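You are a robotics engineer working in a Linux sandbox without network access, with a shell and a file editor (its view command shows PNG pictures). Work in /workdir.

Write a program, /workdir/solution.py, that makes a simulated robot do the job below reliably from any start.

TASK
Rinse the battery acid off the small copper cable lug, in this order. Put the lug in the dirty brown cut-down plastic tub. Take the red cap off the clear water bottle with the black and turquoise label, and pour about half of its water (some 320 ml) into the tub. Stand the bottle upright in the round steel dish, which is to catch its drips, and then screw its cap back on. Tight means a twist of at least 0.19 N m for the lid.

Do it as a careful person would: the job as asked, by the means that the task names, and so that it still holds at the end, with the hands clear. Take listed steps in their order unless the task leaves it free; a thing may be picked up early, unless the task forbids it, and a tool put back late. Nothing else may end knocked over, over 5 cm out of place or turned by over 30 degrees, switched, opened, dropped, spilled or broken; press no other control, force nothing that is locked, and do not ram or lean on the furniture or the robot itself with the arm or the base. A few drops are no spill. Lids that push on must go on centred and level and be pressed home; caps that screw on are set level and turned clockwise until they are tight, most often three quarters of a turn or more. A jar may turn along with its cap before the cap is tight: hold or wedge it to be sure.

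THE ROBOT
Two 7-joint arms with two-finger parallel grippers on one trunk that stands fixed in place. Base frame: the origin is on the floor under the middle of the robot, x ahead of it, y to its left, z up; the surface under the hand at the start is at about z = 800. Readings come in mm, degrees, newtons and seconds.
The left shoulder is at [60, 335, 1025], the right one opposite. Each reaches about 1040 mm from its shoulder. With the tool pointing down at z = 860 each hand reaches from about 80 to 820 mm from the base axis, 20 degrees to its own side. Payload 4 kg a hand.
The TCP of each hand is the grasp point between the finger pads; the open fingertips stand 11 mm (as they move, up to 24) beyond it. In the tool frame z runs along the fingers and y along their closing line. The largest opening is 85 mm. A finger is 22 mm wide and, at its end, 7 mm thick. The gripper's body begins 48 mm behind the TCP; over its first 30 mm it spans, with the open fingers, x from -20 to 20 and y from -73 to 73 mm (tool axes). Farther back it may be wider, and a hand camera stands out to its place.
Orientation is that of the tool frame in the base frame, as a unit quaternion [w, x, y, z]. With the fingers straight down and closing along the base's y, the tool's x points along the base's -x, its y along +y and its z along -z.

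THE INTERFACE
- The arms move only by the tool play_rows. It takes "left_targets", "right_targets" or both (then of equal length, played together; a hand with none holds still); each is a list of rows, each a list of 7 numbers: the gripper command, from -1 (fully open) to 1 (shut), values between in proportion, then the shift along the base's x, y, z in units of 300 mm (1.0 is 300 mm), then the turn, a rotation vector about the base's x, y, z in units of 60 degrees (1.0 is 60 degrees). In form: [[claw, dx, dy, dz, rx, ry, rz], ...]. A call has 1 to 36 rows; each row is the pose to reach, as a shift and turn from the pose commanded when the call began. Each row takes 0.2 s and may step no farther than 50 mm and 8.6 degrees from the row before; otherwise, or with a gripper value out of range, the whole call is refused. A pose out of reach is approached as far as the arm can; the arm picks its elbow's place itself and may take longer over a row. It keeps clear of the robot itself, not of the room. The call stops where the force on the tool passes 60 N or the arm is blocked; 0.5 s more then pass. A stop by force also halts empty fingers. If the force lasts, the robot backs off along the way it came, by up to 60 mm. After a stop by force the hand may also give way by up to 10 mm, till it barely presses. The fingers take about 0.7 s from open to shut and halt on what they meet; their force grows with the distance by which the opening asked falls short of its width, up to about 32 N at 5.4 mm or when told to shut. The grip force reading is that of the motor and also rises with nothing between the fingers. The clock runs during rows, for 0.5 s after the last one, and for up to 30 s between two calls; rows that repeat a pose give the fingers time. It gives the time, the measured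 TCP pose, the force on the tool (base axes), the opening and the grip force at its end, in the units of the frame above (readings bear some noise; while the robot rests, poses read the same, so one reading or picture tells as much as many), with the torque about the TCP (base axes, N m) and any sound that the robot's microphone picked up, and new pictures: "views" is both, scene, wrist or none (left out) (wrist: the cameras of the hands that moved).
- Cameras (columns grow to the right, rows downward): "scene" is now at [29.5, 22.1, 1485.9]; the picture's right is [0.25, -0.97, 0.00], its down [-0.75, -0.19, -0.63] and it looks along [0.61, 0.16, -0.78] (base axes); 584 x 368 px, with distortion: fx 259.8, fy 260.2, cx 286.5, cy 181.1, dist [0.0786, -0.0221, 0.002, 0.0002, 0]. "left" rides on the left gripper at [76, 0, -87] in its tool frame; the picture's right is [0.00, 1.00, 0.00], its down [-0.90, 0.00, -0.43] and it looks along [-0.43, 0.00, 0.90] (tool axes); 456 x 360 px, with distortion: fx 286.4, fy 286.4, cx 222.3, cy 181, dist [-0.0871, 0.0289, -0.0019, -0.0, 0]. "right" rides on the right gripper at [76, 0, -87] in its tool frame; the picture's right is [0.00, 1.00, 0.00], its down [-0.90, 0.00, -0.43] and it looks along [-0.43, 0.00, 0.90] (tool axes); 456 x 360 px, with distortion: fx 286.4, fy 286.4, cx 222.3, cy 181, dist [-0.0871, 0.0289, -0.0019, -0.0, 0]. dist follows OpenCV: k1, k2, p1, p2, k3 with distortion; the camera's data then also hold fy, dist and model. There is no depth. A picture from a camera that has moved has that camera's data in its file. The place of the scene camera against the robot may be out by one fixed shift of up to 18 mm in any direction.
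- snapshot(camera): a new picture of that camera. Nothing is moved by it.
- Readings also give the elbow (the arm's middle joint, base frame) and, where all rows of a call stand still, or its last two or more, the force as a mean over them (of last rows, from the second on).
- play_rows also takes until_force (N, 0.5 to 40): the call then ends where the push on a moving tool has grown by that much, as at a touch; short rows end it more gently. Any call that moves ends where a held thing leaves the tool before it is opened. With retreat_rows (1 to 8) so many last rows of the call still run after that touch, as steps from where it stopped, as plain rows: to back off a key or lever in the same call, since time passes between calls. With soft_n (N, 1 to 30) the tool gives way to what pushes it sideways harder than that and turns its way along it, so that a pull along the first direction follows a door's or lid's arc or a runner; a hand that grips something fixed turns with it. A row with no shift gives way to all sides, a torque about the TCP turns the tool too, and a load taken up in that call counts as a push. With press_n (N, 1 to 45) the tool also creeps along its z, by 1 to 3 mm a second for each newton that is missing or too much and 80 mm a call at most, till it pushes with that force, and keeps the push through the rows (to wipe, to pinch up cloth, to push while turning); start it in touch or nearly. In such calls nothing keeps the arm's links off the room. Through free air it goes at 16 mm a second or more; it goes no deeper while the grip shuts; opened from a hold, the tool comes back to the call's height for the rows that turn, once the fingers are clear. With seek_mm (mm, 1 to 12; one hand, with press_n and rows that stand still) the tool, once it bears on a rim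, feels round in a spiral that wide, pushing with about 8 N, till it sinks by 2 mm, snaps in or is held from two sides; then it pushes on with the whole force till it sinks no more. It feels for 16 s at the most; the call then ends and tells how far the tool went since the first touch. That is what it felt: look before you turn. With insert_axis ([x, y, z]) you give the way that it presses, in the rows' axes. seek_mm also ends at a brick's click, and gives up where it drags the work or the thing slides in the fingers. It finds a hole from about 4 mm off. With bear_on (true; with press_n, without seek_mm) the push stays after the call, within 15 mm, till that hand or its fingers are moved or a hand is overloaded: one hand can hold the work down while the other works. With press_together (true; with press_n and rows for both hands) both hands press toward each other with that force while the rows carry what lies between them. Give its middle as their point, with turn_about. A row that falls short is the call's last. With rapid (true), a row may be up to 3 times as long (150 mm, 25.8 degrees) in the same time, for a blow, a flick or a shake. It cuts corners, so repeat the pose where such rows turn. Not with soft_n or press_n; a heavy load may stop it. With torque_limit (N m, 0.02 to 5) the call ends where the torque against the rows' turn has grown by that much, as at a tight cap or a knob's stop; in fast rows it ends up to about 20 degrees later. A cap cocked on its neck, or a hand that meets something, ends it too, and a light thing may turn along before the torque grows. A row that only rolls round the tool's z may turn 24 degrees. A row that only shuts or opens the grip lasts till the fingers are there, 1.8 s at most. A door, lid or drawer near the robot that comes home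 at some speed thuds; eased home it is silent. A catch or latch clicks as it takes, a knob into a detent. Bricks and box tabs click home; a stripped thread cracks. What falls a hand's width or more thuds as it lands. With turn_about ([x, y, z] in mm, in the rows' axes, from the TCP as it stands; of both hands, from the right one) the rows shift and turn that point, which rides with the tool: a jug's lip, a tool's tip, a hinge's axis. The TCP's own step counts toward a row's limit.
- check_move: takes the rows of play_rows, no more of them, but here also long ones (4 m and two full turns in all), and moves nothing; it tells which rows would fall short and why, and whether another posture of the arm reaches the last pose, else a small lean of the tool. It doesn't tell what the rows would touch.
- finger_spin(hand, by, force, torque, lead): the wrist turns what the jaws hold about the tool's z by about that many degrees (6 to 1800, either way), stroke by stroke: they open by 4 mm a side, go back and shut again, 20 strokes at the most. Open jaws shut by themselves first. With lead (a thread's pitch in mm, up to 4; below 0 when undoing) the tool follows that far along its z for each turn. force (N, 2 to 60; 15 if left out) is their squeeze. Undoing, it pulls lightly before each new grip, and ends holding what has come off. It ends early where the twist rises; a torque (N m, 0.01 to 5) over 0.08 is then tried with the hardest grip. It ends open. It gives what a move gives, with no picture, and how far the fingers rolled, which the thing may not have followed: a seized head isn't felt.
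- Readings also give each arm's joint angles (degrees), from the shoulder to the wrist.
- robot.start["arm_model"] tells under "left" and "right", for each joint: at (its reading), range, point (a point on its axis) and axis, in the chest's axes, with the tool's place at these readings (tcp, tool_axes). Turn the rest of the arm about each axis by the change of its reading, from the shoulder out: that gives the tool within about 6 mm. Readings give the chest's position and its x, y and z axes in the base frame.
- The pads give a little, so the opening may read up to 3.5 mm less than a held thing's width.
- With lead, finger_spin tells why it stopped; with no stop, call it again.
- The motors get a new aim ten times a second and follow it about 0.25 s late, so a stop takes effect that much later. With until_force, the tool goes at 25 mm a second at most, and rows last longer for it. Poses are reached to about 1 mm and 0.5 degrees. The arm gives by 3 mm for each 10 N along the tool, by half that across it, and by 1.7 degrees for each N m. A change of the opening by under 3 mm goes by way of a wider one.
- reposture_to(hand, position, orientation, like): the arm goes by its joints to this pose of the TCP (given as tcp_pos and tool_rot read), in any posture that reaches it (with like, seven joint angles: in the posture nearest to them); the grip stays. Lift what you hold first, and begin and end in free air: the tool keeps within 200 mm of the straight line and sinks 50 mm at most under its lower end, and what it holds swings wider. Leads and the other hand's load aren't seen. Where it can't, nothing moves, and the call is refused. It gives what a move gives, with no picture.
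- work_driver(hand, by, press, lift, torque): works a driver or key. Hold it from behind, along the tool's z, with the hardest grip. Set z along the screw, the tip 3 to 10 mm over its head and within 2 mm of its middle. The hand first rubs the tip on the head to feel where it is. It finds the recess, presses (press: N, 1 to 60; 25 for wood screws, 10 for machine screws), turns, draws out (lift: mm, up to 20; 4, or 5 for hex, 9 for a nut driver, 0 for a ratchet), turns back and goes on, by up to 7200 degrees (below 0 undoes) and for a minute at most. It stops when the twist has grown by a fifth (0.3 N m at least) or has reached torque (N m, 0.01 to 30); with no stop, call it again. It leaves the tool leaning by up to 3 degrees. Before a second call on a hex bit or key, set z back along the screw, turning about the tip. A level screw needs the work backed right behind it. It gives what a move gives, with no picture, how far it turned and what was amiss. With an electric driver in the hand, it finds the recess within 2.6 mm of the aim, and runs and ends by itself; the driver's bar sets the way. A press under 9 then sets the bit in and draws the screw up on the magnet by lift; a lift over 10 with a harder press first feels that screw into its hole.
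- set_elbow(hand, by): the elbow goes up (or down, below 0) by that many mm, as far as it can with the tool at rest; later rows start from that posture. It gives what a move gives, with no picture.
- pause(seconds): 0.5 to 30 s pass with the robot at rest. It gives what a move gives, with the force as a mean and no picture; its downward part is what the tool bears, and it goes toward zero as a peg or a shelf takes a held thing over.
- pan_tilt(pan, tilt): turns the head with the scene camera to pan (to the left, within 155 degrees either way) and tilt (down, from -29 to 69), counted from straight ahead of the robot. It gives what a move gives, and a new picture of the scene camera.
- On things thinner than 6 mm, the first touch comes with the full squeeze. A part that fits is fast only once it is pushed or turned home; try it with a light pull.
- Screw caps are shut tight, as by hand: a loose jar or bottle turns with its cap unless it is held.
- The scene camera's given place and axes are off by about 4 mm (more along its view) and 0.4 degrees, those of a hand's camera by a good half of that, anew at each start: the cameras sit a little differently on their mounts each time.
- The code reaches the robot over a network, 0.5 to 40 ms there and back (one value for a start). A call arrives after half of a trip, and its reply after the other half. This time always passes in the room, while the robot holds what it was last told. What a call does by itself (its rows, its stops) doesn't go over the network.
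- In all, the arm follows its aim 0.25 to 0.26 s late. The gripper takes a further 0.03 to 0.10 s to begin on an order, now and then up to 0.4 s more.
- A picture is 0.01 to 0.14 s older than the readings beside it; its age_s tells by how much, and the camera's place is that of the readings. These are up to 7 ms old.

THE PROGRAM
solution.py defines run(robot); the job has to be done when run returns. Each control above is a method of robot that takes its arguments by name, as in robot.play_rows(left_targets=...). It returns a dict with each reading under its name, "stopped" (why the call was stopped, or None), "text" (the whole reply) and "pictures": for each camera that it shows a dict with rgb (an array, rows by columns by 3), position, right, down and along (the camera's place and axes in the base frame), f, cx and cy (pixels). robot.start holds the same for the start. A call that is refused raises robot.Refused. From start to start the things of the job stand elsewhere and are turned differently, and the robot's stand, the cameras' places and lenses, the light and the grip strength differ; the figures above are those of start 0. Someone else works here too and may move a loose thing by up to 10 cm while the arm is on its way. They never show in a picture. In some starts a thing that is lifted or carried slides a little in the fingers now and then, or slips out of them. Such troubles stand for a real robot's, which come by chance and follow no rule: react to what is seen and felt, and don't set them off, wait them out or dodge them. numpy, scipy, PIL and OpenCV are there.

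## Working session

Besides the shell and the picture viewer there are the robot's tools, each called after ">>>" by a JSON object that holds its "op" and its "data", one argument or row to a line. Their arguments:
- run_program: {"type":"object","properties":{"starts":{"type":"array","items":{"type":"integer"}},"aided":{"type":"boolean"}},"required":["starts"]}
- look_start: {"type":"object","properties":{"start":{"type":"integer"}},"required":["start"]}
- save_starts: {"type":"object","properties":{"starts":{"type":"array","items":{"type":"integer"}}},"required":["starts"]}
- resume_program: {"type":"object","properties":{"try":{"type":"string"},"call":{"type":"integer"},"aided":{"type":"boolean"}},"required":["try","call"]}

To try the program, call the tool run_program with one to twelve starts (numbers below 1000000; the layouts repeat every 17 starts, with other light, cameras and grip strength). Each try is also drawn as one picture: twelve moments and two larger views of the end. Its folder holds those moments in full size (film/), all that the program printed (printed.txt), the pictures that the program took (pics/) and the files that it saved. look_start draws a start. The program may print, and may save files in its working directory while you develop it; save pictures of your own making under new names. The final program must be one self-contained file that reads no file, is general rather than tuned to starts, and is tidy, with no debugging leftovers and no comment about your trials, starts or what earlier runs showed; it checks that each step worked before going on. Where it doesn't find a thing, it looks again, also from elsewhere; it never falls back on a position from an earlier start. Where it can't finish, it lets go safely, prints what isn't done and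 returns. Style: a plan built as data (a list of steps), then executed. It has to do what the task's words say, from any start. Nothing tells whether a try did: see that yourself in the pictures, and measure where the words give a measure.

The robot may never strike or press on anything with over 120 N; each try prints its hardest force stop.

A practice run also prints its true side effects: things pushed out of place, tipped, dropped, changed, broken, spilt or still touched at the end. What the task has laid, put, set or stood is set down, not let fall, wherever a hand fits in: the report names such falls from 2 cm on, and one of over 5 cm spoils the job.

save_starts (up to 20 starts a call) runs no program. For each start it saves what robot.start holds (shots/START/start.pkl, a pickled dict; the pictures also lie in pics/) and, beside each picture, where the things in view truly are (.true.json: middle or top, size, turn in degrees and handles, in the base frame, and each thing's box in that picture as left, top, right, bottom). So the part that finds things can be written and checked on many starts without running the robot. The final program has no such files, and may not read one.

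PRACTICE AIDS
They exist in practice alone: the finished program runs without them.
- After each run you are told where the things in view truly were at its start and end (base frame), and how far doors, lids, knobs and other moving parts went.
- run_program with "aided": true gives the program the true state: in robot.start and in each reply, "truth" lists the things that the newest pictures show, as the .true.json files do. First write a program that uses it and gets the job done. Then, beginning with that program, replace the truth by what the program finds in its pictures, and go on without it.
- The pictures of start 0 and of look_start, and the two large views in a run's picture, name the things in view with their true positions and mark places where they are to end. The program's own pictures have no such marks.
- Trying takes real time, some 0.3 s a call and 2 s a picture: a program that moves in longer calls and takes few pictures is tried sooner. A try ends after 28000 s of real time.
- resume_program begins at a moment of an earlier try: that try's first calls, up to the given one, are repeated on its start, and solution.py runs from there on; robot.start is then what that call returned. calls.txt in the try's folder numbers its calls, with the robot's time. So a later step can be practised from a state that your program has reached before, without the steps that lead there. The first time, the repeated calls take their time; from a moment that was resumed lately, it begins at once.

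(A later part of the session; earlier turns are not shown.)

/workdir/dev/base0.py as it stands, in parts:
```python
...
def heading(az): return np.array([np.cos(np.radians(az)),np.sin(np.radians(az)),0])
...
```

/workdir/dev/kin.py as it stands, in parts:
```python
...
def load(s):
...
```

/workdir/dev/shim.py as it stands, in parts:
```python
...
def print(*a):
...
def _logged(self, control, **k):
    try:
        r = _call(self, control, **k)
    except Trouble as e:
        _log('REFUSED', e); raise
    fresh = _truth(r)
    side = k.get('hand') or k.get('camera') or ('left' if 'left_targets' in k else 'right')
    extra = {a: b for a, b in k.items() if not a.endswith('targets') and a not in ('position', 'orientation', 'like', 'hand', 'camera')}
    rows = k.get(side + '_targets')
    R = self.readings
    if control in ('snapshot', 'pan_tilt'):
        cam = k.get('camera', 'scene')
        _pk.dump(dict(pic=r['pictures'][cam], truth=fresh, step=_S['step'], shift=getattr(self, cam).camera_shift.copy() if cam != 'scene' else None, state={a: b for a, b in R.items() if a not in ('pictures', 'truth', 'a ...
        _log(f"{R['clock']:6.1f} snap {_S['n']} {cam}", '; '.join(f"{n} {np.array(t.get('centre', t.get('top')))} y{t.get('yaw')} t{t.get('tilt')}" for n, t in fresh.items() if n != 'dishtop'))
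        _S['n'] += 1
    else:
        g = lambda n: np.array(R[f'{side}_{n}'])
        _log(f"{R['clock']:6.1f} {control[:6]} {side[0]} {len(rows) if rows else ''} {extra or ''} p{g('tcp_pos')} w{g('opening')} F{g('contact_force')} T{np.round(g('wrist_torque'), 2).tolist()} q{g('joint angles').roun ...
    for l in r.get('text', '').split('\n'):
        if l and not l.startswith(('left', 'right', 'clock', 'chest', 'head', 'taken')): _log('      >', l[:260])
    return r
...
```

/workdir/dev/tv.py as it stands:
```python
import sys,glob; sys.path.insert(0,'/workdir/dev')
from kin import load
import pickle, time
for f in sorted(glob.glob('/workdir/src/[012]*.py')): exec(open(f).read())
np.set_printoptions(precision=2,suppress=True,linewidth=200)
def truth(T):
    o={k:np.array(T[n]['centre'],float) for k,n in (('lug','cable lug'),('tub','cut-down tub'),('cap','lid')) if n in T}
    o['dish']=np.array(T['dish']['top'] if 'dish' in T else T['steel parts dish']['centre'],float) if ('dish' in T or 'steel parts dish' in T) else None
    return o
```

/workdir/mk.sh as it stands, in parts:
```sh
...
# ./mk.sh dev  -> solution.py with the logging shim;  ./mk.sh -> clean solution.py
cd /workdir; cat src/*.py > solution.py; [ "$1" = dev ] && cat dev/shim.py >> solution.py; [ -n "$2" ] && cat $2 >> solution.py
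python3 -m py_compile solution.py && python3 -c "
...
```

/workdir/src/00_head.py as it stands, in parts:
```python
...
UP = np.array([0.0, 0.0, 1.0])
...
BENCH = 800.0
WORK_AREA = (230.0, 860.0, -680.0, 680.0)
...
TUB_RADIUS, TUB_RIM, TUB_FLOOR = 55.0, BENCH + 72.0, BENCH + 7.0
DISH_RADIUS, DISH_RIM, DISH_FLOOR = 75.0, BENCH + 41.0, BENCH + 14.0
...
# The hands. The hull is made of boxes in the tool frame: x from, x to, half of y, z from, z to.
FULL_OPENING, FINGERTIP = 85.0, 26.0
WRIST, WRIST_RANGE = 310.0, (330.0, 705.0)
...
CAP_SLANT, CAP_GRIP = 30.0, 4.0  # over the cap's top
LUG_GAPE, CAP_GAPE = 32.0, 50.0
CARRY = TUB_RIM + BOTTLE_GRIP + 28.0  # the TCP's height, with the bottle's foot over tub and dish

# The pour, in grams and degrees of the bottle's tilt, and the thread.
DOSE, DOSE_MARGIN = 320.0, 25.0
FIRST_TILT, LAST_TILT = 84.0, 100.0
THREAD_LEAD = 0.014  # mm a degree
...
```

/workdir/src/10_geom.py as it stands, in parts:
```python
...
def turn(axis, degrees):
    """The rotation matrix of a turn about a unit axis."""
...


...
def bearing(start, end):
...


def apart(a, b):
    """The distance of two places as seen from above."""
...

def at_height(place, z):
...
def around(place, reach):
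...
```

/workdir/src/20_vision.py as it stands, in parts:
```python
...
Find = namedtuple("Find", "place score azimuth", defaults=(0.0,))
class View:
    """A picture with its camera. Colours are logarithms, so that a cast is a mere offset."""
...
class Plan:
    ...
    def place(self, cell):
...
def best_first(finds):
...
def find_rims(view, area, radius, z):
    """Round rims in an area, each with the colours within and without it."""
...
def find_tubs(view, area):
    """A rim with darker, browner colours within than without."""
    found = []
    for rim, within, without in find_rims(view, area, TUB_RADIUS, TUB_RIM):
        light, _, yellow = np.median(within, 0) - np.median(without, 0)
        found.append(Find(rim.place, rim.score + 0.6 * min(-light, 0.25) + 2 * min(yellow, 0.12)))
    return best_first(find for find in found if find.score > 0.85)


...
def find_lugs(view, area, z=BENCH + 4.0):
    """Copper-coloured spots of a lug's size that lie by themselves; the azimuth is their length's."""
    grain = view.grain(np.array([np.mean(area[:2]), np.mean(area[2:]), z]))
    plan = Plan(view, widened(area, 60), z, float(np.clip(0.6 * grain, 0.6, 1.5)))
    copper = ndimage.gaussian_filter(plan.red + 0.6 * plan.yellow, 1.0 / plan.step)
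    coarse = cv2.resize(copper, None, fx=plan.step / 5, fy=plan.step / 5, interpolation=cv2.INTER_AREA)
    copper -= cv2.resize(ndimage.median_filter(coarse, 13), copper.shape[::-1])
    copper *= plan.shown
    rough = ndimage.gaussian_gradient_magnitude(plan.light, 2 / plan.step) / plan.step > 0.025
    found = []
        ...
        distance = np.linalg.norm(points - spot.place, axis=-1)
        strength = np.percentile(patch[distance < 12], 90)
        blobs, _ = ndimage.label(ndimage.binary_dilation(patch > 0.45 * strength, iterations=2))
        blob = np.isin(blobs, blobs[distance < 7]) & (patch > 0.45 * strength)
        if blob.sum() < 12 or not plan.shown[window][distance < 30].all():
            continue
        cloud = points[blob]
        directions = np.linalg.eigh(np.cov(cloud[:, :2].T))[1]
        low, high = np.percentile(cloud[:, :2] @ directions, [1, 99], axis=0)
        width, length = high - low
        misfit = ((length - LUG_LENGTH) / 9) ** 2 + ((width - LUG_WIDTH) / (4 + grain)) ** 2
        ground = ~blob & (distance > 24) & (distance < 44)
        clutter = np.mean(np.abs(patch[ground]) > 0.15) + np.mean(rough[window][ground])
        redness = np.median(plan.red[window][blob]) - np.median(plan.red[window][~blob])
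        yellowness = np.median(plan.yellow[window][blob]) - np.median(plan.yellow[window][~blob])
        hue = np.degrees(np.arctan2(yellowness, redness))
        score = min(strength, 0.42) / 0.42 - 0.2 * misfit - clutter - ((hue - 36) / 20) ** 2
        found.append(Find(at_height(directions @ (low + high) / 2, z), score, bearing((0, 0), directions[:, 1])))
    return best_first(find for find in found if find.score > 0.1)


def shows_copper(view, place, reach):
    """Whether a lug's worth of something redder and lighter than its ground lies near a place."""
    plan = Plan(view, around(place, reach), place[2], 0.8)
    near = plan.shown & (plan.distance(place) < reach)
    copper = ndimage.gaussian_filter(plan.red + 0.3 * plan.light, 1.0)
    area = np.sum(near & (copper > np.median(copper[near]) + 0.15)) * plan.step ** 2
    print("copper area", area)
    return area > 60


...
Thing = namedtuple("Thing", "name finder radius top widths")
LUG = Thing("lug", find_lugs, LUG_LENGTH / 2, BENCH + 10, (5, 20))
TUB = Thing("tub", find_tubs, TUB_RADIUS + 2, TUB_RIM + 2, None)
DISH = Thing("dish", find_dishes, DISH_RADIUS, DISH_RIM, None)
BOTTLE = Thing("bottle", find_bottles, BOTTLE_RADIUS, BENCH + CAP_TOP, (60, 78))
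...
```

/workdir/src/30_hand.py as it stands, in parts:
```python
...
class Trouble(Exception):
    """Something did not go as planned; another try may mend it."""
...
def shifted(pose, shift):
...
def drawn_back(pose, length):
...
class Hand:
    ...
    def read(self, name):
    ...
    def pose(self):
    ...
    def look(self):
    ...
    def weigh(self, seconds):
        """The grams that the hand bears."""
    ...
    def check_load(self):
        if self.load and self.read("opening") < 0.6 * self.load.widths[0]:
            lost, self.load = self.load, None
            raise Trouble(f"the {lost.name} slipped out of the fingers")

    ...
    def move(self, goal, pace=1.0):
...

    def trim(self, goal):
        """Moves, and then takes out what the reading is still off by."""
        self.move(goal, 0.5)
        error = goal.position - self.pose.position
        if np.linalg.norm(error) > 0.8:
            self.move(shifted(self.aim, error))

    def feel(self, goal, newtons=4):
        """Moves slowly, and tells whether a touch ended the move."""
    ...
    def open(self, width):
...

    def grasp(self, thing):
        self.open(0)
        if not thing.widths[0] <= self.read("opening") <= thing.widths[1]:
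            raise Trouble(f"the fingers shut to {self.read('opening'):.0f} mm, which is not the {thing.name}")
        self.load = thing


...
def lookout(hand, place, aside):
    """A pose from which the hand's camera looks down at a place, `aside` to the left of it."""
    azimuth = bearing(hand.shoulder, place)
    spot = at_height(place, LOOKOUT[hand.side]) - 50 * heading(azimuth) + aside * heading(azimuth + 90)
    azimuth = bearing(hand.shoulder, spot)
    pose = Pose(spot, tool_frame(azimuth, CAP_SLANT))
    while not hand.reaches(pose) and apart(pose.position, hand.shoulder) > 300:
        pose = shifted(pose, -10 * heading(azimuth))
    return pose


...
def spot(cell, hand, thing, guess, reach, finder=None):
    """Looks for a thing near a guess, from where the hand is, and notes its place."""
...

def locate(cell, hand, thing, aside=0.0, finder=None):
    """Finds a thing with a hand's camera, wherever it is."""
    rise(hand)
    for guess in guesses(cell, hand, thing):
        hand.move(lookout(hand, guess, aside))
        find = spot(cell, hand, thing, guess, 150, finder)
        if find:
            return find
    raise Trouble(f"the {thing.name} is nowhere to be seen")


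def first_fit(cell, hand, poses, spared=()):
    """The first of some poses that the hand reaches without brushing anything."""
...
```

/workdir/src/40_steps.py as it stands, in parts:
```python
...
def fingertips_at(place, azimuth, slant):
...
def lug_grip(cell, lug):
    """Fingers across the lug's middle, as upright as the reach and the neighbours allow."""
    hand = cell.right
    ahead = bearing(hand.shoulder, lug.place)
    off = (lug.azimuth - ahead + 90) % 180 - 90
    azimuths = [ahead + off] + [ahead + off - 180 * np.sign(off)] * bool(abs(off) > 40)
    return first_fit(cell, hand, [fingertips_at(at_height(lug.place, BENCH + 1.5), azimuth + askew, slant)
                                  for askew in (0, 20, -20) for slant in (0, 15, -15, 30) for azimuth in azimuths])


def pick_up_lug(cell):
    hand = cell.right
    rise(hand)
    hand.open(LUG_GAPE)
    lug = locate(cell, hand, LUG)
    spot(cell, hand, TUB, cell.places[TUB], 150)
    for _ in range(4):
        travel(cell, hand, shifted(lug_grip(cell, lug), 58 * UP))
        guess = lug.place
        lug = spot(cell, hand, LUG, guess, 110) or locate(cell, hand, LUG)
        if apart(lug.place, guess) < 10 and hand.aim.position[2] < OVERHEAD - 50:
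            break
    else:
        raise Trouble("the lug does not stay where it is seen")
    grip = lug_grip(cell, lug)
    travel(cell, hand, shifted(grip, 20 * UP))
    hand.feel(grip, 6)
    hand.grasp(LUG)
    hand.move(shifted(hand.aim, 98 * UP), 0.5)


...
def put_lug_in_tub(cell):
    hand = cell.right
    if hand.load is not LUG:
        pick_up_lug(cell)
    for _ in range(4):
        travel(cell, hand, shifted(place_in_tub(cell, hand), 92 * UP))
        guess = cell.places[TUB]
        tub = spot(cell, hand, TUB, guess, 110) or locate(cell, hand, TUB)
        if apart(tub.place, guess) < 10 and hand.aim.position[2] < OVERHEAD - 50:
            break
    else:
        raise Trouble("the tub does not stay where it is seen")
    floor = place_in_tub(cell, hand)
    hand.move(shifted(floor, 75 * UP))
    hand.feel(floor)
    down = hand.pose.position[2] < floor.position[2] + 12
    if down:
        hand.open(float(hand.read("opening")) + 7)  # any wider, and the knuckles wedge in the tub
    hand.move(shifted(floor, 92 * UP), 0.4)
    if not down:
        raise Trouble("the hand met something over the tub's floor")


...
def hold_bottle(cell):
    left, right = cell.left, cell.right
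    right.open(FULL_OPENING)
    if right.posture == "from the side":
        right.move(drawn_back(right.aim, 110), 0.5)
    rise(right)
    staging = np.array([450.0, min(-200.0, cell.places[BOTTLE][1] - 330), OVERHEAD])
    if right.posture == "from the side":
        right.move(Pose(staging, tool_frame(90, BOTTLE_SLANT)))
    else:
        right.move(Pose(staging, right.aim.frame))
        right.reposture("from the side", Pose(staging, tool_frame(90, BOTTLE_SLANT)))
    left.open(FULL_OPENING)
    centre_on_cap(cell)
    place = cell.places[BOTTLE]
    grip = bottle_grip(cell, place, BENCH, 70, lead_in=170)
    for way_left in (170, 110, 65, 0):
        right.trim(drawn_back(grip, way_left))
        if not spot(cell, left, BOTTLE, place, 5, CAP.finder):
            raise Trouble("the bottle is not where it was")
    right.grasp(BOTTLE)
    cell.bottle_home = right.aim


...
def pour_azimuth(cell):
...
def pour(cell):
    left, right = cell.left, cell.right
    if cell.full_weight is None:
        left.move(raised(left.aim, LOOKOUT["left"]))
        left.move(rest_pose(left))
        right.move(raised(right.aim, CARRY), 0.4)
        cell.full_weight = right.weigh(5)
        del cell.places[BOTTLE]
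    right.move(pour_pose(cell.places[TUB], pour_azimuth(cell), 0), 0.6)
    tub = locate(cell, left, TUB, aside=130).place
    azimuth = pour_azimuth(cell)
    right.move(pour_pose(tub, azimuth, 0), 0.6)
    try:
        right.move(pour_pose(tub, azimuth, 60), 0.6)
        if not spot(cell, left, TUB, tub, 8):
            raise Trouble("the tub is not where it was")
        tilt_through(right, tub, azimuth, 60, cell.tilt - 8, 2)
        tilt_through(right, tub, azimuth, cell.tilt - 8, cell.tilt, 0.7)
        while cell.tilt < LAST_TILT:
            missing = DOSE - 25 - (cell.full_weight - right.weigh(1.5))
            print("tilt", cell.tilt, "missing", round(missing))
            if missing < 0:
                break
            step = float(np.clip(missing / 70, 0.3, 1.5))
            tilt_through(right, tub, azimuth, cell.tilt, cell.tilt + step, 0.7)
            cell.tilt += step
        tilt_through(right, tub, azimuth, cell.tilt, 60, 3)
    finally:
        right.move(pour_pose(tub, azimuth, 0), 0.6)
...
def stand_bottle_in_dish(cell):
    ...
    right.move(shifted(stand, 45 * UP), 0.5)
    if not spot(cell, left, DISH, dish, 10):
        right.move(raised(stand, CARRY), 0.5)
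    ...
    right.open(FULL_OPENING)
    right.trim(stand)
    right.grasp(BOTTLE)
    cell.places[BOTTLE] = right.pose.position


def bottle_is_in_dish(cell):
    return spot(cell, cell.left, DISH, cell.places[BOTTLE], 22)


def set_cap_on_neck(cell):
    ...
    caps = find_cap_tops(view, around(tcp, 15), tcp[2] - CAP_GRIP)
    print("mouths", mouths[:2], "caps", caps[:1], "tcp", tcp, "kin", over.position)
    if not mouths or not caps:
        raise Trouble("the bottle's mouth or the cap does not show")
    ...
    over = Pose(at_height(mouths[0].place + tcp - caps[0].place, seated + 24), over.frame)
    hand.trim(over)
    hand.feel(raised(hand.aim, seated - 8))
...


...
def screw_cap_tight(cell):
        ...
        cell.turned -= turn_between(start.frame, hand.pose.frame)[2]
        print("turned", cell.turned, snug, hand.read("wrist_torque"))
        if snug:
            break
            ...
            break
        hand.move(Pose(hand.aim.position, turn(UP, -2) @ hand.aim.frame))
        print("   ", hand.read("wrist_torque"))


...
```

View /workdir/view/a.png

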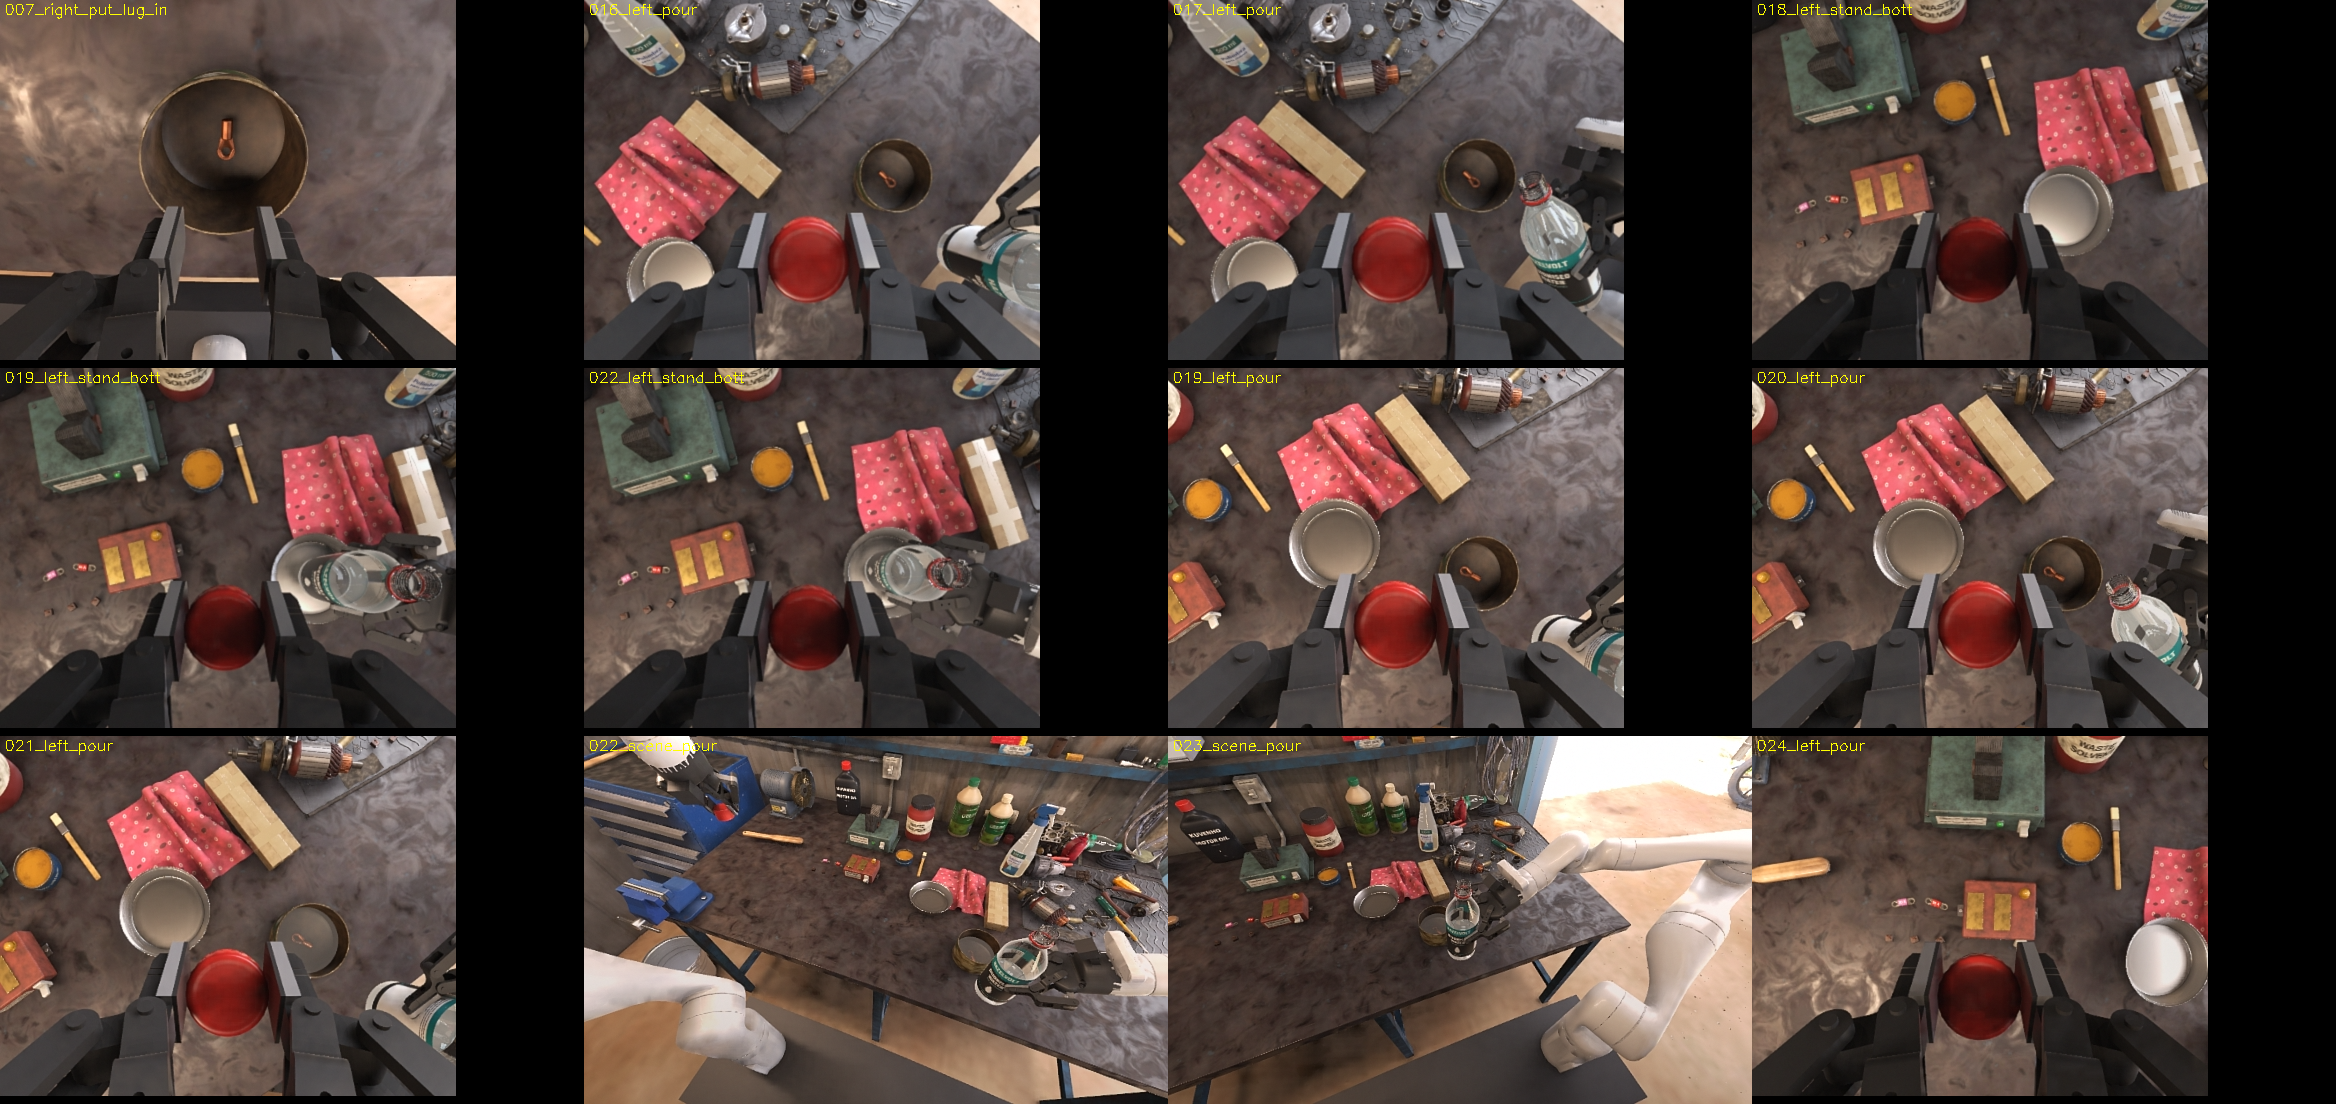

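View /workdir/view/b.png

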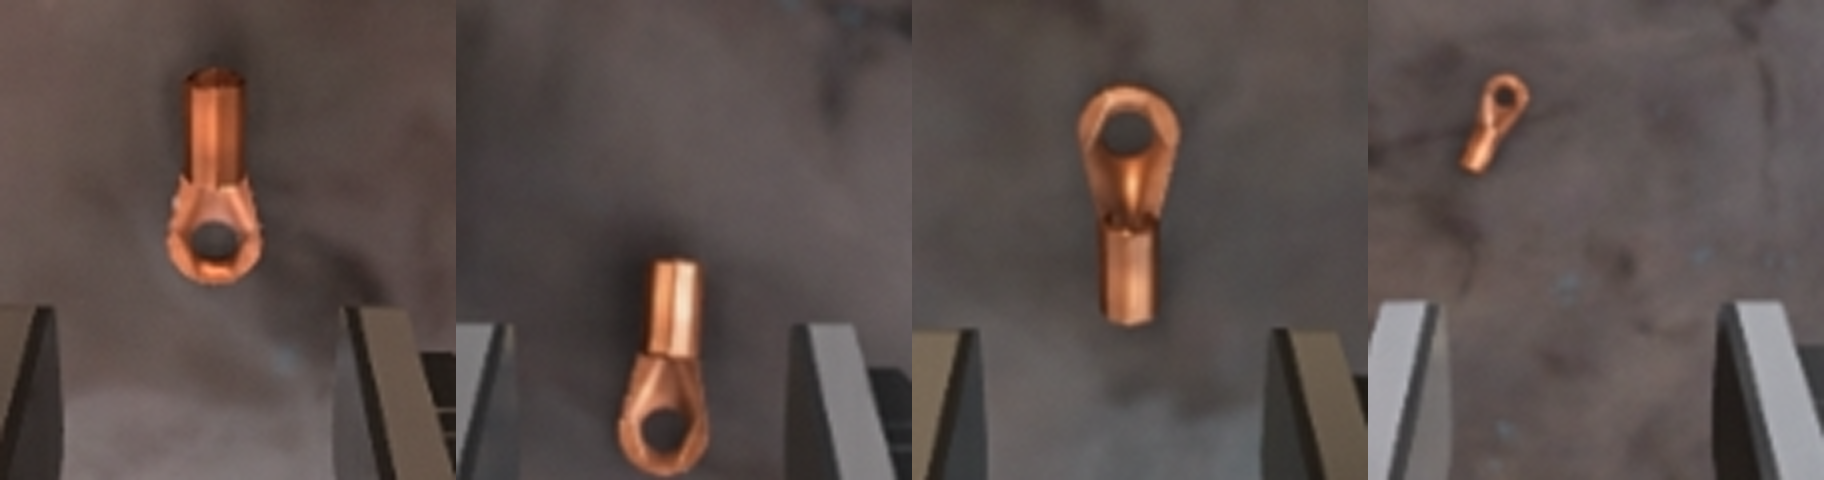

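```bash
cd /workdir; cat > /tmp/a.py <<'E'
exec(open('/workdir/dev/tv.py').read())
def feats(v,area,tub):
    out=[]
    for rim,wi,wo in find_rims(v,area,TUB_RADIUS,TUB_RIM):
        g=np.median(wo,0)
        out.append((apart(rim.place,tub)<45,round(rim.score,2),(np.median(wi,0)-g).round(2),round(np.percentile(wi[:,0],20)-g[0],2),round(np.percentile(wi[:,2],80)-g[2],2)))
    return out
for f in sorted(glob.glob('/workdir/runs/009_start9/snap_02[0-3]*')+glob.glob('/workdir/runs/009_start[07]/snap*left_pour*')+glob.glob('/workdir/runs/009_start*/snap_00[0-9]_right*')):
    d=pickle.load(open(f,'rb'))
    if 'tub' not in d['truth']: continue
    t=np.array(d['truth']['tub']['centre']); o=feats(View(d['pic']),around(t,150),t)
    print(f[-34:],[x[1:] for x in o if x[0]][:1],'false',[x[1:] for x in o if not x[0]][:1])
for f in sorted(glob.glob('/workdir/runs/009_start*/snap*stand*')):
    d=pickle.load(open(f,'rb')); t=np.array(d['truth']['dish']['centre'])
    print(f[-34:],[(r.place[:2]-t[:2],round(r.score,2)) for r,_,_ in find_rims(View(d['pic']),around(t,100),DISH_RADIUS,DISH_RIM)][:3])
E
python3 /tmp/a.py; sed -n '/pour half/,$p' runs/009_start9/log.txt | cut -c1-150 | grep "play_r r" | head -12
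```

```text
art0/snap_000_right_put_lug_in.pkl [(0.57, array([-0.61,  0.  ,  0.05], dtype=float32), np.float32(-0.93), np.float32(0.08))] false [(0.23, array([0.18, 0.02, 0.04], dtype=float32), np.float32(0.03), np.float32(0.05))]
art0/snap_001_right_put_lug_in.pkl [(0.57, array([-0.6 ,  0.  ,  0.05], dtype=float32), np.float32(-0.92), np.float32(0.07))] false [(0.23, array([0.17, 0.02, 0.03], dtype=float32), np.float32(0.03), np.float32(0.05))]
art0/snap_002_right_put_lug_in.pkl [] false []
art0/snap_003_right_put_lug_in.pkl [(0.62, array([-0.59,  0.  ,  0.05], dtype=float32), np.float32(-0.91), np.float32(0.07))] false [(0.25, array([0.14, 0.02, 0.03], dtype=float32), np.float32(0.0), np.float32(0.04))]
art0/snap_004_right_put_lug_in.pkl [(0.62, array([-0.59,  0.  ,  0.05], dtype=float32), np.float32(-0.92), np.float32(0.08))] false [(0.41, array([-0.12, -0.01,  0.07], dtype=float32), np.float32(-0.51), np.float32(0.18))]
art0/snap_005_right_put_lug_in.pkl [] false []
art0/snap_006_right_put_lug_in.pkl [(0.55, array([-0.5 ,  0.04,  0.09], dtype=float32), np.float32(-0.88), np.float32(0.17))] false [(0.24, array([ 0.57,  0.03, -0.  ], dtype=float32), np.float32(0.49), np.float32(0.02))]
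art0/snap_007_right_put_lug_in.pkl [(0.63, array([-0.54,  0.03,  0.1 ], dtype=float32), np.float32(-0.94), np.float32(0.2))] false [(0.28, array([ 0.57, -0.01, -0.03], dtype=float32), np.float32(0.47), np.float32(0.0))]
/009_start0/snap_016_left_pour.pkl [(0.7, array([-0.29,  0.07,  0.14], dtype=float32), np.float32(-0.64), np.float32(0.26))] false [(0.22, array([ 0.03, -0.03,  0.03], dtype=float32), np.float32(-0.05), np.float32(0.04))]
/009_start0/snap_017_left_pour.pkl [(0.7, array([-0.31,  0.07,  0.14], dtype=float32), np.float32(-0.63), np.float32(0.25))] false [(0.38, array([ 0.91, -0.1 , -0.04], dtype=float32), np.float32(0.13), np.float32(0.0))]
art1/snap_000_right_put_lug_in.pkl [(0.27, array([-0.33,  0.01,  0.07], dtype=float32), np.float32(-0.56), np.float32(0.11))] false [(0.28, array([0.13, 0.03, 0.02], dtype=float32), np.float32(0.07), np.float32(0.04))]
art1/snap_001_right_put_lug_in.pkl [(0.27, array([-0.33,  0.02,  0.07], dtype=float32), np.float32(-0.56), np.float32(0.11))] false [(0.28, array([0.13, 0.03, 0.02], dtype=float32), np.float32(0.07), np.float32(0.04))]
art1/snap_002_right_put_lug_in.pkl [(0.32, array([-0.32,  0.02,  0.08], dtype=float32), np.float32(-0.9), np.float32(0.11))] false [(0.2, array([-0.11,  0.02,  0.04], dtype=float32), np.float32(-0.28), np.float32(0.11))]
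art1/snap_003_right_put_lug_in.pkl [(0.53, array([-0.37,  0.02,  0.08], dtype=float32), np.float32(-0.59), np.float32(0.13))] false [(0.26, array([0.08, 0.01, 0.01], dtype=float32), np.float32(0.0), np.float32(0.03))]
art1/snap_004_right_put_lug_in.pkl [(0.54, array([-0.36,  0.02,  0.07], dtype=float32), np.float32(-0.59), np.float32(0.13))] false [(0.27, array([0.08, 0.01, 0.01], dtype=float32), np.float32(0.0), np.float32(0.03))]
art1/snap_005_right_put_lug_in.pkl [(0.32, array([-0.33,  0.02,  0.08], dtype=float32), np.float32(-0.91), np.float32(0.11))] false [(0.2, array([-0.1 ,  0.02,  0.04], dtype=float32), np.float32(-0.28), np.float32(0.11))]
art1/snap_006_right_put_lug_in.pkl [(0.54, array([-0.37,  0.02,  0.08], dtype=float32), np.float32(-0.59), np.float32(0.13))] false [(0.27, array([0.16, 0.03, 0.01], dtype=float32), np.float32(0.11), np.float32(0.03))]
art1/snap_007_right_put_lug_in.pkl [(0.54, array([-0.37,  0.02,  0.08], dtype=float32), np.float32(-0.59), np.float32(0.13))] false [(0.27, array([0.16, 0.03, 0.01], dtype=float32), np.float32(0.11), np.float32(0.03))]
art1/snap_008_right_put_lug_in.pkl [(0.33, array([-0.4 ,  0.02,  0.08], dtype=float32), np.float32(-0.9), np.float32(0.12))] false []
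art1/snap_009_right_put_lug_in.pkl [(0.55, array([-0.37,  0.02,  0.07], dtype=float32), np.float32(-0.58), np.float32(0.13))] false [(0.25, array([0.16, 0.03, 0.02], dtype=float32), np.float32(0.11), np.float32(0.03))]
art7/snap_000_right_put_lug_in.pkl [(0.48, array([-0.04,  0.1 ,  0.09], dtype=float32), np.float32(-0.25), np.float32(0.23))] false [(0.21, array([-0.01,  0.01, -0.04], dtype=float32), np.float32(-0.11), np.float32(-0.02))]
art7/snap_001_right_put_lug_in.pkl [(0.47, array([-0.04,  0.1 ,  0.1 ], dtype=float32), np.float32(-0.25), np.float32(0.23))] false [(0.21, array([-0.01,  0.01, -0.04], dtype=float32), np.float32(-0.11), np.float32(-0.03))]
art7/snap_002_right_put_lug_in.pkl [] false []
art7/snap_003_right_put_lug_in.pkl [(0.46, array([-0.12,  0.09,  0.1 ], dtype=float32), np.float32(-0.34), np.float32(0.23))] false []
art7/snap_004_right_put_lug_in.pkl [(0.47, array([-0.11,  0.1 ,  0.1 ], dtype=float32), np.float32(-0.32), np.float32(0.23))] false []
art7/snap_005_right_put_lug_in.pkl [] false []
art7/snap_006_right_put_lug_in.pkl [(0.59, array([-0.46,  0.05,  0.12], dtype=float32), np.float32(-0.73), np.float32(0.19))] false [(0.21, array([-0.01, -0.01,  0.  ], dtype=float32), np.float32(-0.63), np.float32(0.03))]
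art7/snap_007_right_put_lug_in.pkl [(0.67, array([-0.57,  0.04,  0.12], dtype=float32), np.float32(-0.9), np.float32(0.18))] false [(0.27, array([-0.21,  0.05,  0.  ], dtype=float32), np.float32(-0.42), np.float32(0.06))]
/009_start7/snap_016_left_pour.pkl [(0.83, array([-0.49,  0.05,  0.12], dtype=float32), np.float32(-0.78), np.float32(0.23))] false [(0.24, array([0.08, 0.03, 0.02], dtype=float32), np.float32(0.01), np.float32(0.03))]
/009_start7/snap_017_left_pour.pkl [(0.83, array([-0.5 ,  0.06,  0.11], dtype=float32), np.float32(-0.78), np.float32(0.23))] false [(0.22, array([-0.04,  0.08, -0.01], dtype=float32), np.float32(-0.11), np.float32(0.01))]
art9/snap_002_right_put_lug_in.pkl [(0.33, array([0.13, 0.01, 0.24], dtype=float32), np.float32(-0.28), np.float32(0.31))] false []
art9/snap_003_right_put_lug_in.pkl [(0.26, array([-0.39,  0.03,  0.05], dtype=float32), np.float32(-0.78), np.float32(0.07))] false [(0.33, array([0.13, 0.01, 0.24], dtype=float32), np.float32(-0.29), np.float32(0.3))]
art9/snap_004_right_put_lug_in.pkl [] false []
art9/snap_005_right_put_lug_in.pkl [(0.34, array([0.05, 0.01, 0.22], dtype=float32), np.float32(-0.36), np.float32(0.3))] false []
art9/snap_006_right_put_lug_in.pkl [(0.34, array([0.05, 0.  , 0.22], dtype=float32), np.float32(-0.37), np.float32(0.3))] false []
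art9/snap_007_right_put_lug_in.pkl [] false []
art9/snap_008_right_put_lug_in.pkl [(0.53, array([-0.4 ,  0.06,  0.1 ], dtype=float32), np.float32(-0.8), np.float32(0.18))] false [(0.21, array([0.44, 0.07, 0.01], dtype=float32), np.float32(0.36), np.float32(0.04))]
art9/snap_009_right_put_lug_in.pkl [(0.58, array([-0.46,  0.06,  0.11], dtype=float32), np.float32(-0.85), np.float32(0.19))] false [(0.26, array([0.45, 0.07, 0.02], dtype=float32), np.float32(0.37), np.float32(0.05))]
/009_start9/snap_020_left_pour.pkl [(0.67, array([-0.46,  0.05,  0.13], dtype=float32), np.float32(-0.82), np.float32(0.25))] false [(0.4, array([ 0.89, -0.07, -0.01], dtype=float32), np.float32(0.39), np.float32(0.01))]
/009_start9/snap_021_left_pour.pkl [(0.61, array([ 0.08, -0.04,  0.04], dtype=float32), np.float32(-0.02), np.float32(0.07))] false []
009_start9/snap_022_scene_pour.pkl [(0.61, array([ 0.25, -0.07,  0.  ], dtype=float32), np.float32(-0.52), np.float32(0.16))] false [(0.59, array([ 0.57, -0.06,  0.  ], dtype=float32), np.float32(-0.03), np.float32(0.04))]
009_start9/snap_023_scene_pour.pkl [(0.37, array([ 0.25, -0.07, -0.  ], dtype=float32), np.float32(-0.35), np.float32(0.06))] false [(0.56, array([ 0.38, -0.05,  0.  ], dtype=float32), np.float32(-0.09), np.float32(0.04))]
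tart0/snap_018_left_stand_bott.pkl [(array([3.38, 2.29]), 0.67)]
tart0/snap_019_left_stand_bott.pkl [(array([2.88, 4.16]), 0.44), (array([-33.23, -45.59]), 0.3), (array([ -9.47, -86.32]), 0.24)]
tart0/snap_020_left_stand_bott.pkl [(array([3.04, 3.35]), 0.49), (array([-26.16, -43.8 ]), 0.32)]
tart7/snap_018_left_stand_bott.pkl [(array([-1.97, -2.99]), 0.57)]
tart7/snap_019_left_stand_bott.pkl [(array([-2.8 ,  0.13]), 0.38), (array([-44.28, -37.25]), 0.23), (array([-47.26, -80.64]), 0.21)]
tart7/snap_020_left_stand_bott.pkl [(array([-2.06, -2.12]), 0.62)]
tart7/snap_021_left_stand_bott.pkl [(array([-2.45, -0.16]), 0.4), (array([-41.81, -26.34]), 0.23), (array([-43.17, -59.52]), 0.22)]
tart7/snap_022_left_stand_bott.pkl [(array([-2.93,  0.72]), 0.42), (array([-33.09,   7.67]), 0.26), (array([  5.32, -39.13]), 0.25)]
 151.7 play_r r 9  p[ 491.2   21.1 1004.8] w69.7 F[-0.5  0.1 -6. ] T[0.01, 0.0, -0.01] q[-35  68 -81 116   4   3  70]
 160.3 play_r r 13  p[ 340.8 -155.5 1003.9] w68.6 F[ 0.7  0.3 -6.4] T[0.0, -0.01, -0.03] q[-66  76 -90 122   6  44  82]
 165.5 play_r r 2  p[ 339.5 -159.9 1004. ] w68.6 F[ 0.1 -0.9 -6.1] T[-0.01, 0.01, 0.0] q[-66  76 -90 122   6  45  82]
 169.8 play_r r 19  p[ 340.8 -158.7  932.9] w69.2 F[ 0.4  0.2 -6.5] T[0.02, -0.1, 0.0] q[-53  78 -66 109  -8  62  55]
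 172.0 play_r r 8  p[ 329.7 -161.3  909.7] w69.2 F[-0.1 -1.  -5.9] T[-0.03, -0.13, -0.01] q[-50  81 -59 108 -11  64  48]
 174.9 play_r r 12  p[ 327.8 -160.2  909.9] w69.2 F[ 0.6 -1.  -6.6] T[-0.01, -0.07, 0.0] q[-49  81 -56 107 -14  66  43]
 178.1 play_r r 3  p[ 328.  -161.3  913.3] w69.2 F[ 0.1 -0.8 -5.3] T[0.01, -0.08, 0.04] q[-49  81 -56 107 -15  67  42]
 181.2 play_r r 3  p[ 328.3 -160.8  917.3] w69.2 F[-0.3 -0.7 -4.4] T[0.02, -0.07, -0.02] q[-49  80 -56 107 -15  67  41]
 184.1 play_r r 2  p[ 328.6 -161.   919.6] w69.2 F[ 0.   0.1 -4. ] T[-0.06, -0.05, 0.0] q[-49  80 -56 107 -16  68  40]
 188.7 play_r r 10  p[ 339.9 -158.6  933.5] w68.8 F[ 0.  -0.1 -3.8] T[0.05, -0.16, -0.02] q[-52  78 -65 109  -9  62  55]
 193.0 play_r r 19  p[ 338.7 -159.3 1004.7] w68.8 F[ 0.4 -0.2 -3.7] T[0.0, 0.0, -0.01] q[-66  76 -90 122   5  45  83]
 199.4 play_r r 2  p[ 338.6 -159.3 1004.6] w68.8 F[ 0.   0.4 -4.2] T[0.01, -0.02, -0.01] q[-66  76 -90 122   5  45  83]
```

```bash
cd /workdir; cat > dev/tubs.py <<'E'
exec(open('/workdir/dev/tv.py').read())
rows=[]
def add(tag,v,area,tub):
    for rim,wi,wo in find_rims(v,area,TUB_RADIUS,TUB_RIM):
        g=np.median(wo,0)
        rows.append((tag,apart(rim.place,tub),rim.score,*(np.median(wi,0)-g),np.percentile(wi[:,0],20)-g[0],np.percentile(wi[:,2],80)-g[2]))
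for s in range(77):
    d,T=load(s); t=truth(T)['tub']
    add(f's{s}',View(d['pictures']['scene']),WORK_AREA,t)
    for c in('left','right'): add(f'w{c}{s}',View(d['pictures'][c]),WORK_AREA,t)
for f in sorted(glob.glob('/workdir/runs/009*/snap*')):
    d=pickle.load(open(f,'rb'))
    if 'tub' in d['truth'] and 'scene' not in f: add('r'+f[-34:],View(d['pic']),WORK_AREA,np.array(d['truth']['tub']['centre']))
pickle.dump(rows,open('/tmp/tubs.pkl','wb'))
E
time python3 dev/tubs.py; cat > /tmp/a.py <<'E'
import pickle,numpy as np,collections
rows=pickle.load(open('/tmp/tubs.pkl','rb')); tags=np.array([r[0] for r in rows]); A=np.array([r[1:] for r in rows],float)
d,ring,l,r,y,l20,y80=A.T
for name,sc in (('old',ring+0.6*np.minimum(-l,.25)+2*np.minimum(y,.12)),('new',ring+0.6*np.clip(-l20,-.5,.35)+2*np.minimum(y80,.15)),('mix',ring+0.4*np.minimum(-l,.5)+1.5*np.minimum(y,.12)+np.minimum(y80,.2)),('mix2',ring+0.5*np.minimum(-l,.4)+2*np.minimum(y80,.15)-np.maximum(r-0.12,0)*2)):
    for k,tol in (('s',45),('w',12),('r',12)):
        m=np.char.startswith(tags,k); tr=sc[m&(d<tol)&(ring>0.4)]; fa=sc[m&(d>90)]; near=sc[m&(d>tol)&(d<90)]
        print(name,k,'true',len(tr),np.percentile(tr,[0,2,10,50]).round(2),'false',np.sort(fa)[-5:].round(2),'near',np.sort(near)[-3:].round(2))
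E
python3 /tmp/a.py
```

```text
old s true 140 [0.74 0.77 0.81 1.07] false [0.65 0.69 0.69 0.72 0.75] near [0.9  0.9  0.91]
old w true 138 [0.8  0.84 0.97 1.15] false [0.67 0.68 0.68 0.69 0.72] near [0.86 0.88 0.89]
old r true 45 [0.64 0.64 0.69 0.89] false [0.9  0.91 0.92 1.01 1.01] near [0.74 0.75 0.86]
new s true 140 [0.94 0.97 1.   1.21] false [0.89 0.89 0.9  0.91 0.92] near [1.03 1.05 1.06]
new w true 138 [0.92 0.96 1.1  1.28] false [0.85 0.85 0.85 0.85 0.86] near [0.99 1.   1.01]
new r true 45 [0.77 0.77 0.92 1.08] false [1.   1.   1.02 1.1  1.1 ] near [0.97 0.98 1.03]
mix s true 140 [0.89 0.9  0.93 1.2 ] false [0.79 0.8  0.8  0.81 0.81] near [1.   1.01 1.01]
mix w true 138 [0.96 1.01 1.13 1.32] false [0.74 0.74 0.75 0.77 0.79] near [0.98 1.01 1.02]
mix r true 45 [0.71 0.71 0.83 1.01] false [1.   1.01 1.02 1.05 1.05] near [0.9  0.91 1.  ]
mix2 s true 140 [0.8  0.82 0.86 1.19] false [0.73 0.73 0.74 0.75 0.75] near [0.94 0.95 0.96]
mix2 w true 138 [0.88 0.89 1.01 1.24] false [0.73 0.74 0.75 0.79 0.83] near [0.93 0.97 0.98]
mix2 r true 45 [0.7  0.7  0.79 1.02] false [0.67 0.68 0.68 0.7  0.75] near [0.93 0.94 1.02]
real	3m7.900s
user	2m58.811s
sys	0m14.515s
```

```bash
cd /workdir; python3 - <<'E'
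def edit(path, *pairs):
    s=open(path).read()
    for a,b in pairs:
        assert s.count(a)==1,(a,s.count(a))
        s=s.replace(a,b)
    open(path,'w').write(s)
edit('src/20_vision.py',
('''        light, _, yellow = np.median(within, 0) - np.median(without, 0)
        found.append(Find(rim.place, rim.score + 0.6 * min(-light, 0.25) + 2 * min(yellow, 0.12)))
    return best_first(find for find in found if find.score > 0.85)''',
'''        light, red, yellow = np.percentile(within - np.median(without, 0), [50, 50, 80], axis=0).diagonal()
        brown = 0.5 * min(-light, 0.4) + 2 * min(yellow, 0.15) - 2 * max(red - 0.12, 0)
        found.append(Find(rim.place, rim.score + brown))
    return best_first(find for find in found if find.score > 0.78)'''),
('''    """Copper-coloured spots of a lug's size that lie by themselves; the azimuth is their length's."""''',
'''    """Copper-coloured spots of a lug's size that lie by themselves; the azimuth points to the barrel."""'''),
('''        low, high = np.percentile(cloud[:, :2] @ directions, [1, 99], axis=0)
        width, length = high - low
''','''        spread = cloud[:, :2] @ directions
        low, high = np.percentile(spread, [1, 99], axis=0)
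        width, length = high - low
        across, along = (spread - (low + high) / 2).T
        barrel = directions[:, 1] * (1 if np.mean(along * across ** 2) < 0 else -1)
'''),
('bearing((0, 0), directions[:, 1])','bearing((0, 0), barrel)'),
('''    print("copper area", area)
    return area > 60''','''    return area > 150'''),
)
edit('src/00_head.py',('FULL_OPENING, FINGERTIP = 85.0, 26.0','FULL_OPENING, FINGERTIP = 85.0, 24.0'),
('LUG_GAPE, CAP_GAPE = 32.0, 50.0','LUG_GAPE, CAP_GAPE = 32.0, 50.0\nBOTTLE_SQUEEZE = 24.0  # N; a full grip can crack the open bottle'),
('DOSE, DOSE_MARGIN = 320.0, 25.0','DOSE, DOSE_MARGIN = 320.0, 30.0'),
('FIRST_TILT, LAST_TILT = 84.0','FIRST_TILT, LAST_TILT = 85.0'))
edit('src/30_hand.py',
('''        if self.load and self.read("opening") < 0.6 * self.load.widths[0]:''','''        if self.load and (self.read("opening") < 0.6 * self.load.widths[0] or self.read("grasp_force") < 3):'''),
('''        """Moves, and then takes out what the reading is still off by."""
        self.move(goal, 0.5)
        error = goal.position - self.pose.position
        if np.linalg.norm(error) > 0.8:
            self.move(shifted(self.aim, error))''','''        """Moves, and then takes out most of what the reading is still off by."""
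        self.move(goal, pace)
        error = goal.position - self.pose.position
        if np.linalg.norm(error) > 1:
            self.move(shifted(self.aim, 0.6 * error))'''),
('def trim(self, goal):','def trim(self, goal, pace=1.0):'),
('''    def grasp(self, thing):
        self.open(0)
        if not thing.widths[0] <= self.read("opening") <= thing.widths[1]:
            raise Trouble(f"the fingers shut to {self.read('opening'):.0f} mm, which is not the {thing.name}")
        self.load = thing
''','''    def grasp(self, thing, width=0.0):
        """Shuts the fingers toward a width, and checks by opening and force what they hold."""
        before = float(self.read("opening"))
        self.open(width)
        after = float(self.read("opening"))
        if not thing.widths[0] <= after <= thing.widths[1] or self.read("grasp_force") < 3:
            self.open(before)
            raise Trouble(f"the fingers shut to {after:.0f} mm without holding the {thing.name}")
        self.load = thing

    def squeeze(self, thing, newtons):
        """Grasps with about the given force, which goes with how far the asked width falls short."""
        width = thing.widths[1] - 10.5
        for _ in range(3):
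            self.open(thing.widths[1])
            self.grasp(thing, width)
            opening, force = float(self.read("opening")), float(self.read("grasp_force"))
            print("squeeze", width, opening, force)
            if abs(force - newtons) < 3 or (force < newtons and opening - width > 5.5):
                break
            width = opening - min((opening - width) * newtons / force, 6.0)
'''),
('- 50 * heading(azimuth) + aside','- 95 * heading(azimuth) + aside'),
('''def locate(cell, hand''','''def rim_is_at(hand, thing, place, leeway):
    """Whether the rim of the tub or the dish shows at a place, though it be half hidden."""
    rims = find_rims(hand.look(), around(place, leeway), thing.radius, thing.top)
    return any(rim.score > 0.28 for rim, _, _ in rims)


def locate(cell, hand'''),
)
edit('src/20_vision.py',('TUB = Thing("tub", find_tubs, TUB_RADIUS + 2, TUB_RIM + 2, None)','TUB = Thing("tub", find_tubs, TUB_RADIUS, TUB_RIM, None)'))
edit('src/40_steps.py',
('''    """Fingers across the lug's middle, as upright''','''    """Fingertips on the bench astride the lug's barrel, as upright'''),
('''    return first_fit(cell, hand, [fingertips_at(at_height(lug.place, BENCH + 1.5), azimuth + askew, slant)
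                                  for askew in (0, 20, -20) for slant in (0, 15, -15, 30) for azimuth in azimuths])''',
'''    barrel = at_height(lug.place + 7 * heading(lug.azimuth), BENCH)
    return first_fit(cell, hand, [fingertips_at(barrel, azimuth + askew, slant)
                                  for slant in (0, 15, -15, 30) for askew in (0, 20, -20) for azimuth in azimuths])'''),
('''    lug = locate(cell, hand, LUG)
    spot(cell, hand, TUB, cell.places[TUB], 150)
''','''    locate(cell, hand, TUB)
    lug = locate(cell, hand, LUG)
'''),
('''    hand.feel(grip, 6)
''','''    hand.feel(shifted(grip, -3 * UP), 3)
'''),
('''    right.grasp(BOTTLE)
    cell.bottle_home''','''    right.squeeze(BOTTLE, BOTTLE_SQUEEZE)
    cell.bottle_home'''),
('right.trim(drawn_back(grip, way_left))','right.trim(drawn_back(grip, way_left), 1.0 if way_left > 100 else 0.5)'),
('''    tub = locate(cell, left, TUB, aside=130).place
    azimuth = pour_azimuth(cell)
''','''    left.move(lookout(left, cell.places[TUB], 130))
    if not rim_is_at(left, TUB, cell.places[TUB], 6):
        locate(cell, left, TUB, aside=130)
    tub, azimuth = cell.places[TUB], pour_azimuth(cell)
'''),
('if not spot(cell, left, TUB, tub, 8):','if not rim_is_at(left, TUB, tub, 10):'),
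('missing = DOSE - 25 - (cell.full_weight - right.weigh(1.5))','missing = DOSE - 12 - (cell.full_weight - right.weigh(2))'),
('if not spot(cell, left, DISH, dish, 10):','if not rim_is_at(left, DISH, dish, 10):'),
('''    right.trim(stand)
    right.grasp(BOTTLE)
''','''    right.trim(stand)
    right.squeeze(BOTTLE, BOTTLE_SQUEEZE)
'''),
('return spot(cell, cell.left, DISH, cell.places[BOTTLE], 22)','return rim_is_at(cell.left, DISH, cell.places[BOTTLE], 20)'),
('hand.trim(over)','hand.trim(over, 0.5)'),
('''    print("mouths", mouths[:2], "caps", caps[:1], "tcp", tcp, "kin", over.position)
''','''    print("mouth", mouths and mouths[0].place, "cap-tcp", caps and caps[0].place - tcp, "kin", over.position)
'''),
('''        print("turned", cell.turned, snug, hand.read("wrist_torque"))
''',''),
('''        print("   ", hand.read("wrist_torque"))
''','''    print("turned", round(cell.turned), hand.read("wrist_torque")[2])
'''),
('turn(UP, -2) @','turn(UP, -1.5) @'),
('print("tilt", cell.tilt, "missing"','print("tilt", round(cell.tilt, 1), "missing"'),
)
edit('dev/shim.py',("w{g('opening')} F","w{g('opening')}/{g('grasp_force'):.0f} e{g('elbow').round().astype(int)} F"))
E
./mk.sh dev; cat > /tmp/a.py <<'E'
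exec(open('/workdir/dev/tv.py').read())
bad=n=0
for f in sorted(glob.glob('/workdir/runs/009*/snap*right*')):
    d=pickle.load(open(f,'rb'))
    if 'lug' not in d['truth'] or d['truth']['lug']['centre'][2]>807: continue
    t=d['truth']['lug']; fs=find_lugs(View(d['pic']),around(t['centre'],60))
    print(fs and (round((fs[0].azimuth-t['yaw']+180)%360-180),round(fs[0].score,2)),end=' ')
E
python3 /tmp/a.py
```

```text
ok
(-1, np.float64(0.93)) (-1, np.float64(0.93)) (-1, np.float64(0.77)) (-1, np.float64(0.9)) (-1, np.float64(0.91)) (0, np.float64(0.77)) (4, np.float64(0.94)) (3, np.float64(0.94)) (1, np.float64(0.61)) (3, np.float64(0.9)) (4, np.float64(0.91)) (2, np.float64(0.6)) (4, np.float64(0.93)) (5, np.float64(0.91)) (2, np.float64(0.64)) (2, np.float64(0.88)) (1, np.float64(0.88)) (1, np.float64(0.72)) (2, np.float64(0.92)) (2, np.float64(0.91)) (1, np.float64(0.63)) (0, np.float64(0.91)) (0, np.float64(0.91)) (0, np.float64(0.82)) (0, np.float64(0.91)) (0, np.float64(0.92)) (0, np.float64(0.83)) (-2, np.float64(0.93)) (-1, np.float64(0.93)) (-1, np.float64(0.65)) (-2, np.float64(0.93)) (-2, np.float64(0.94)) (-2, np.float64(0.72)) 
```

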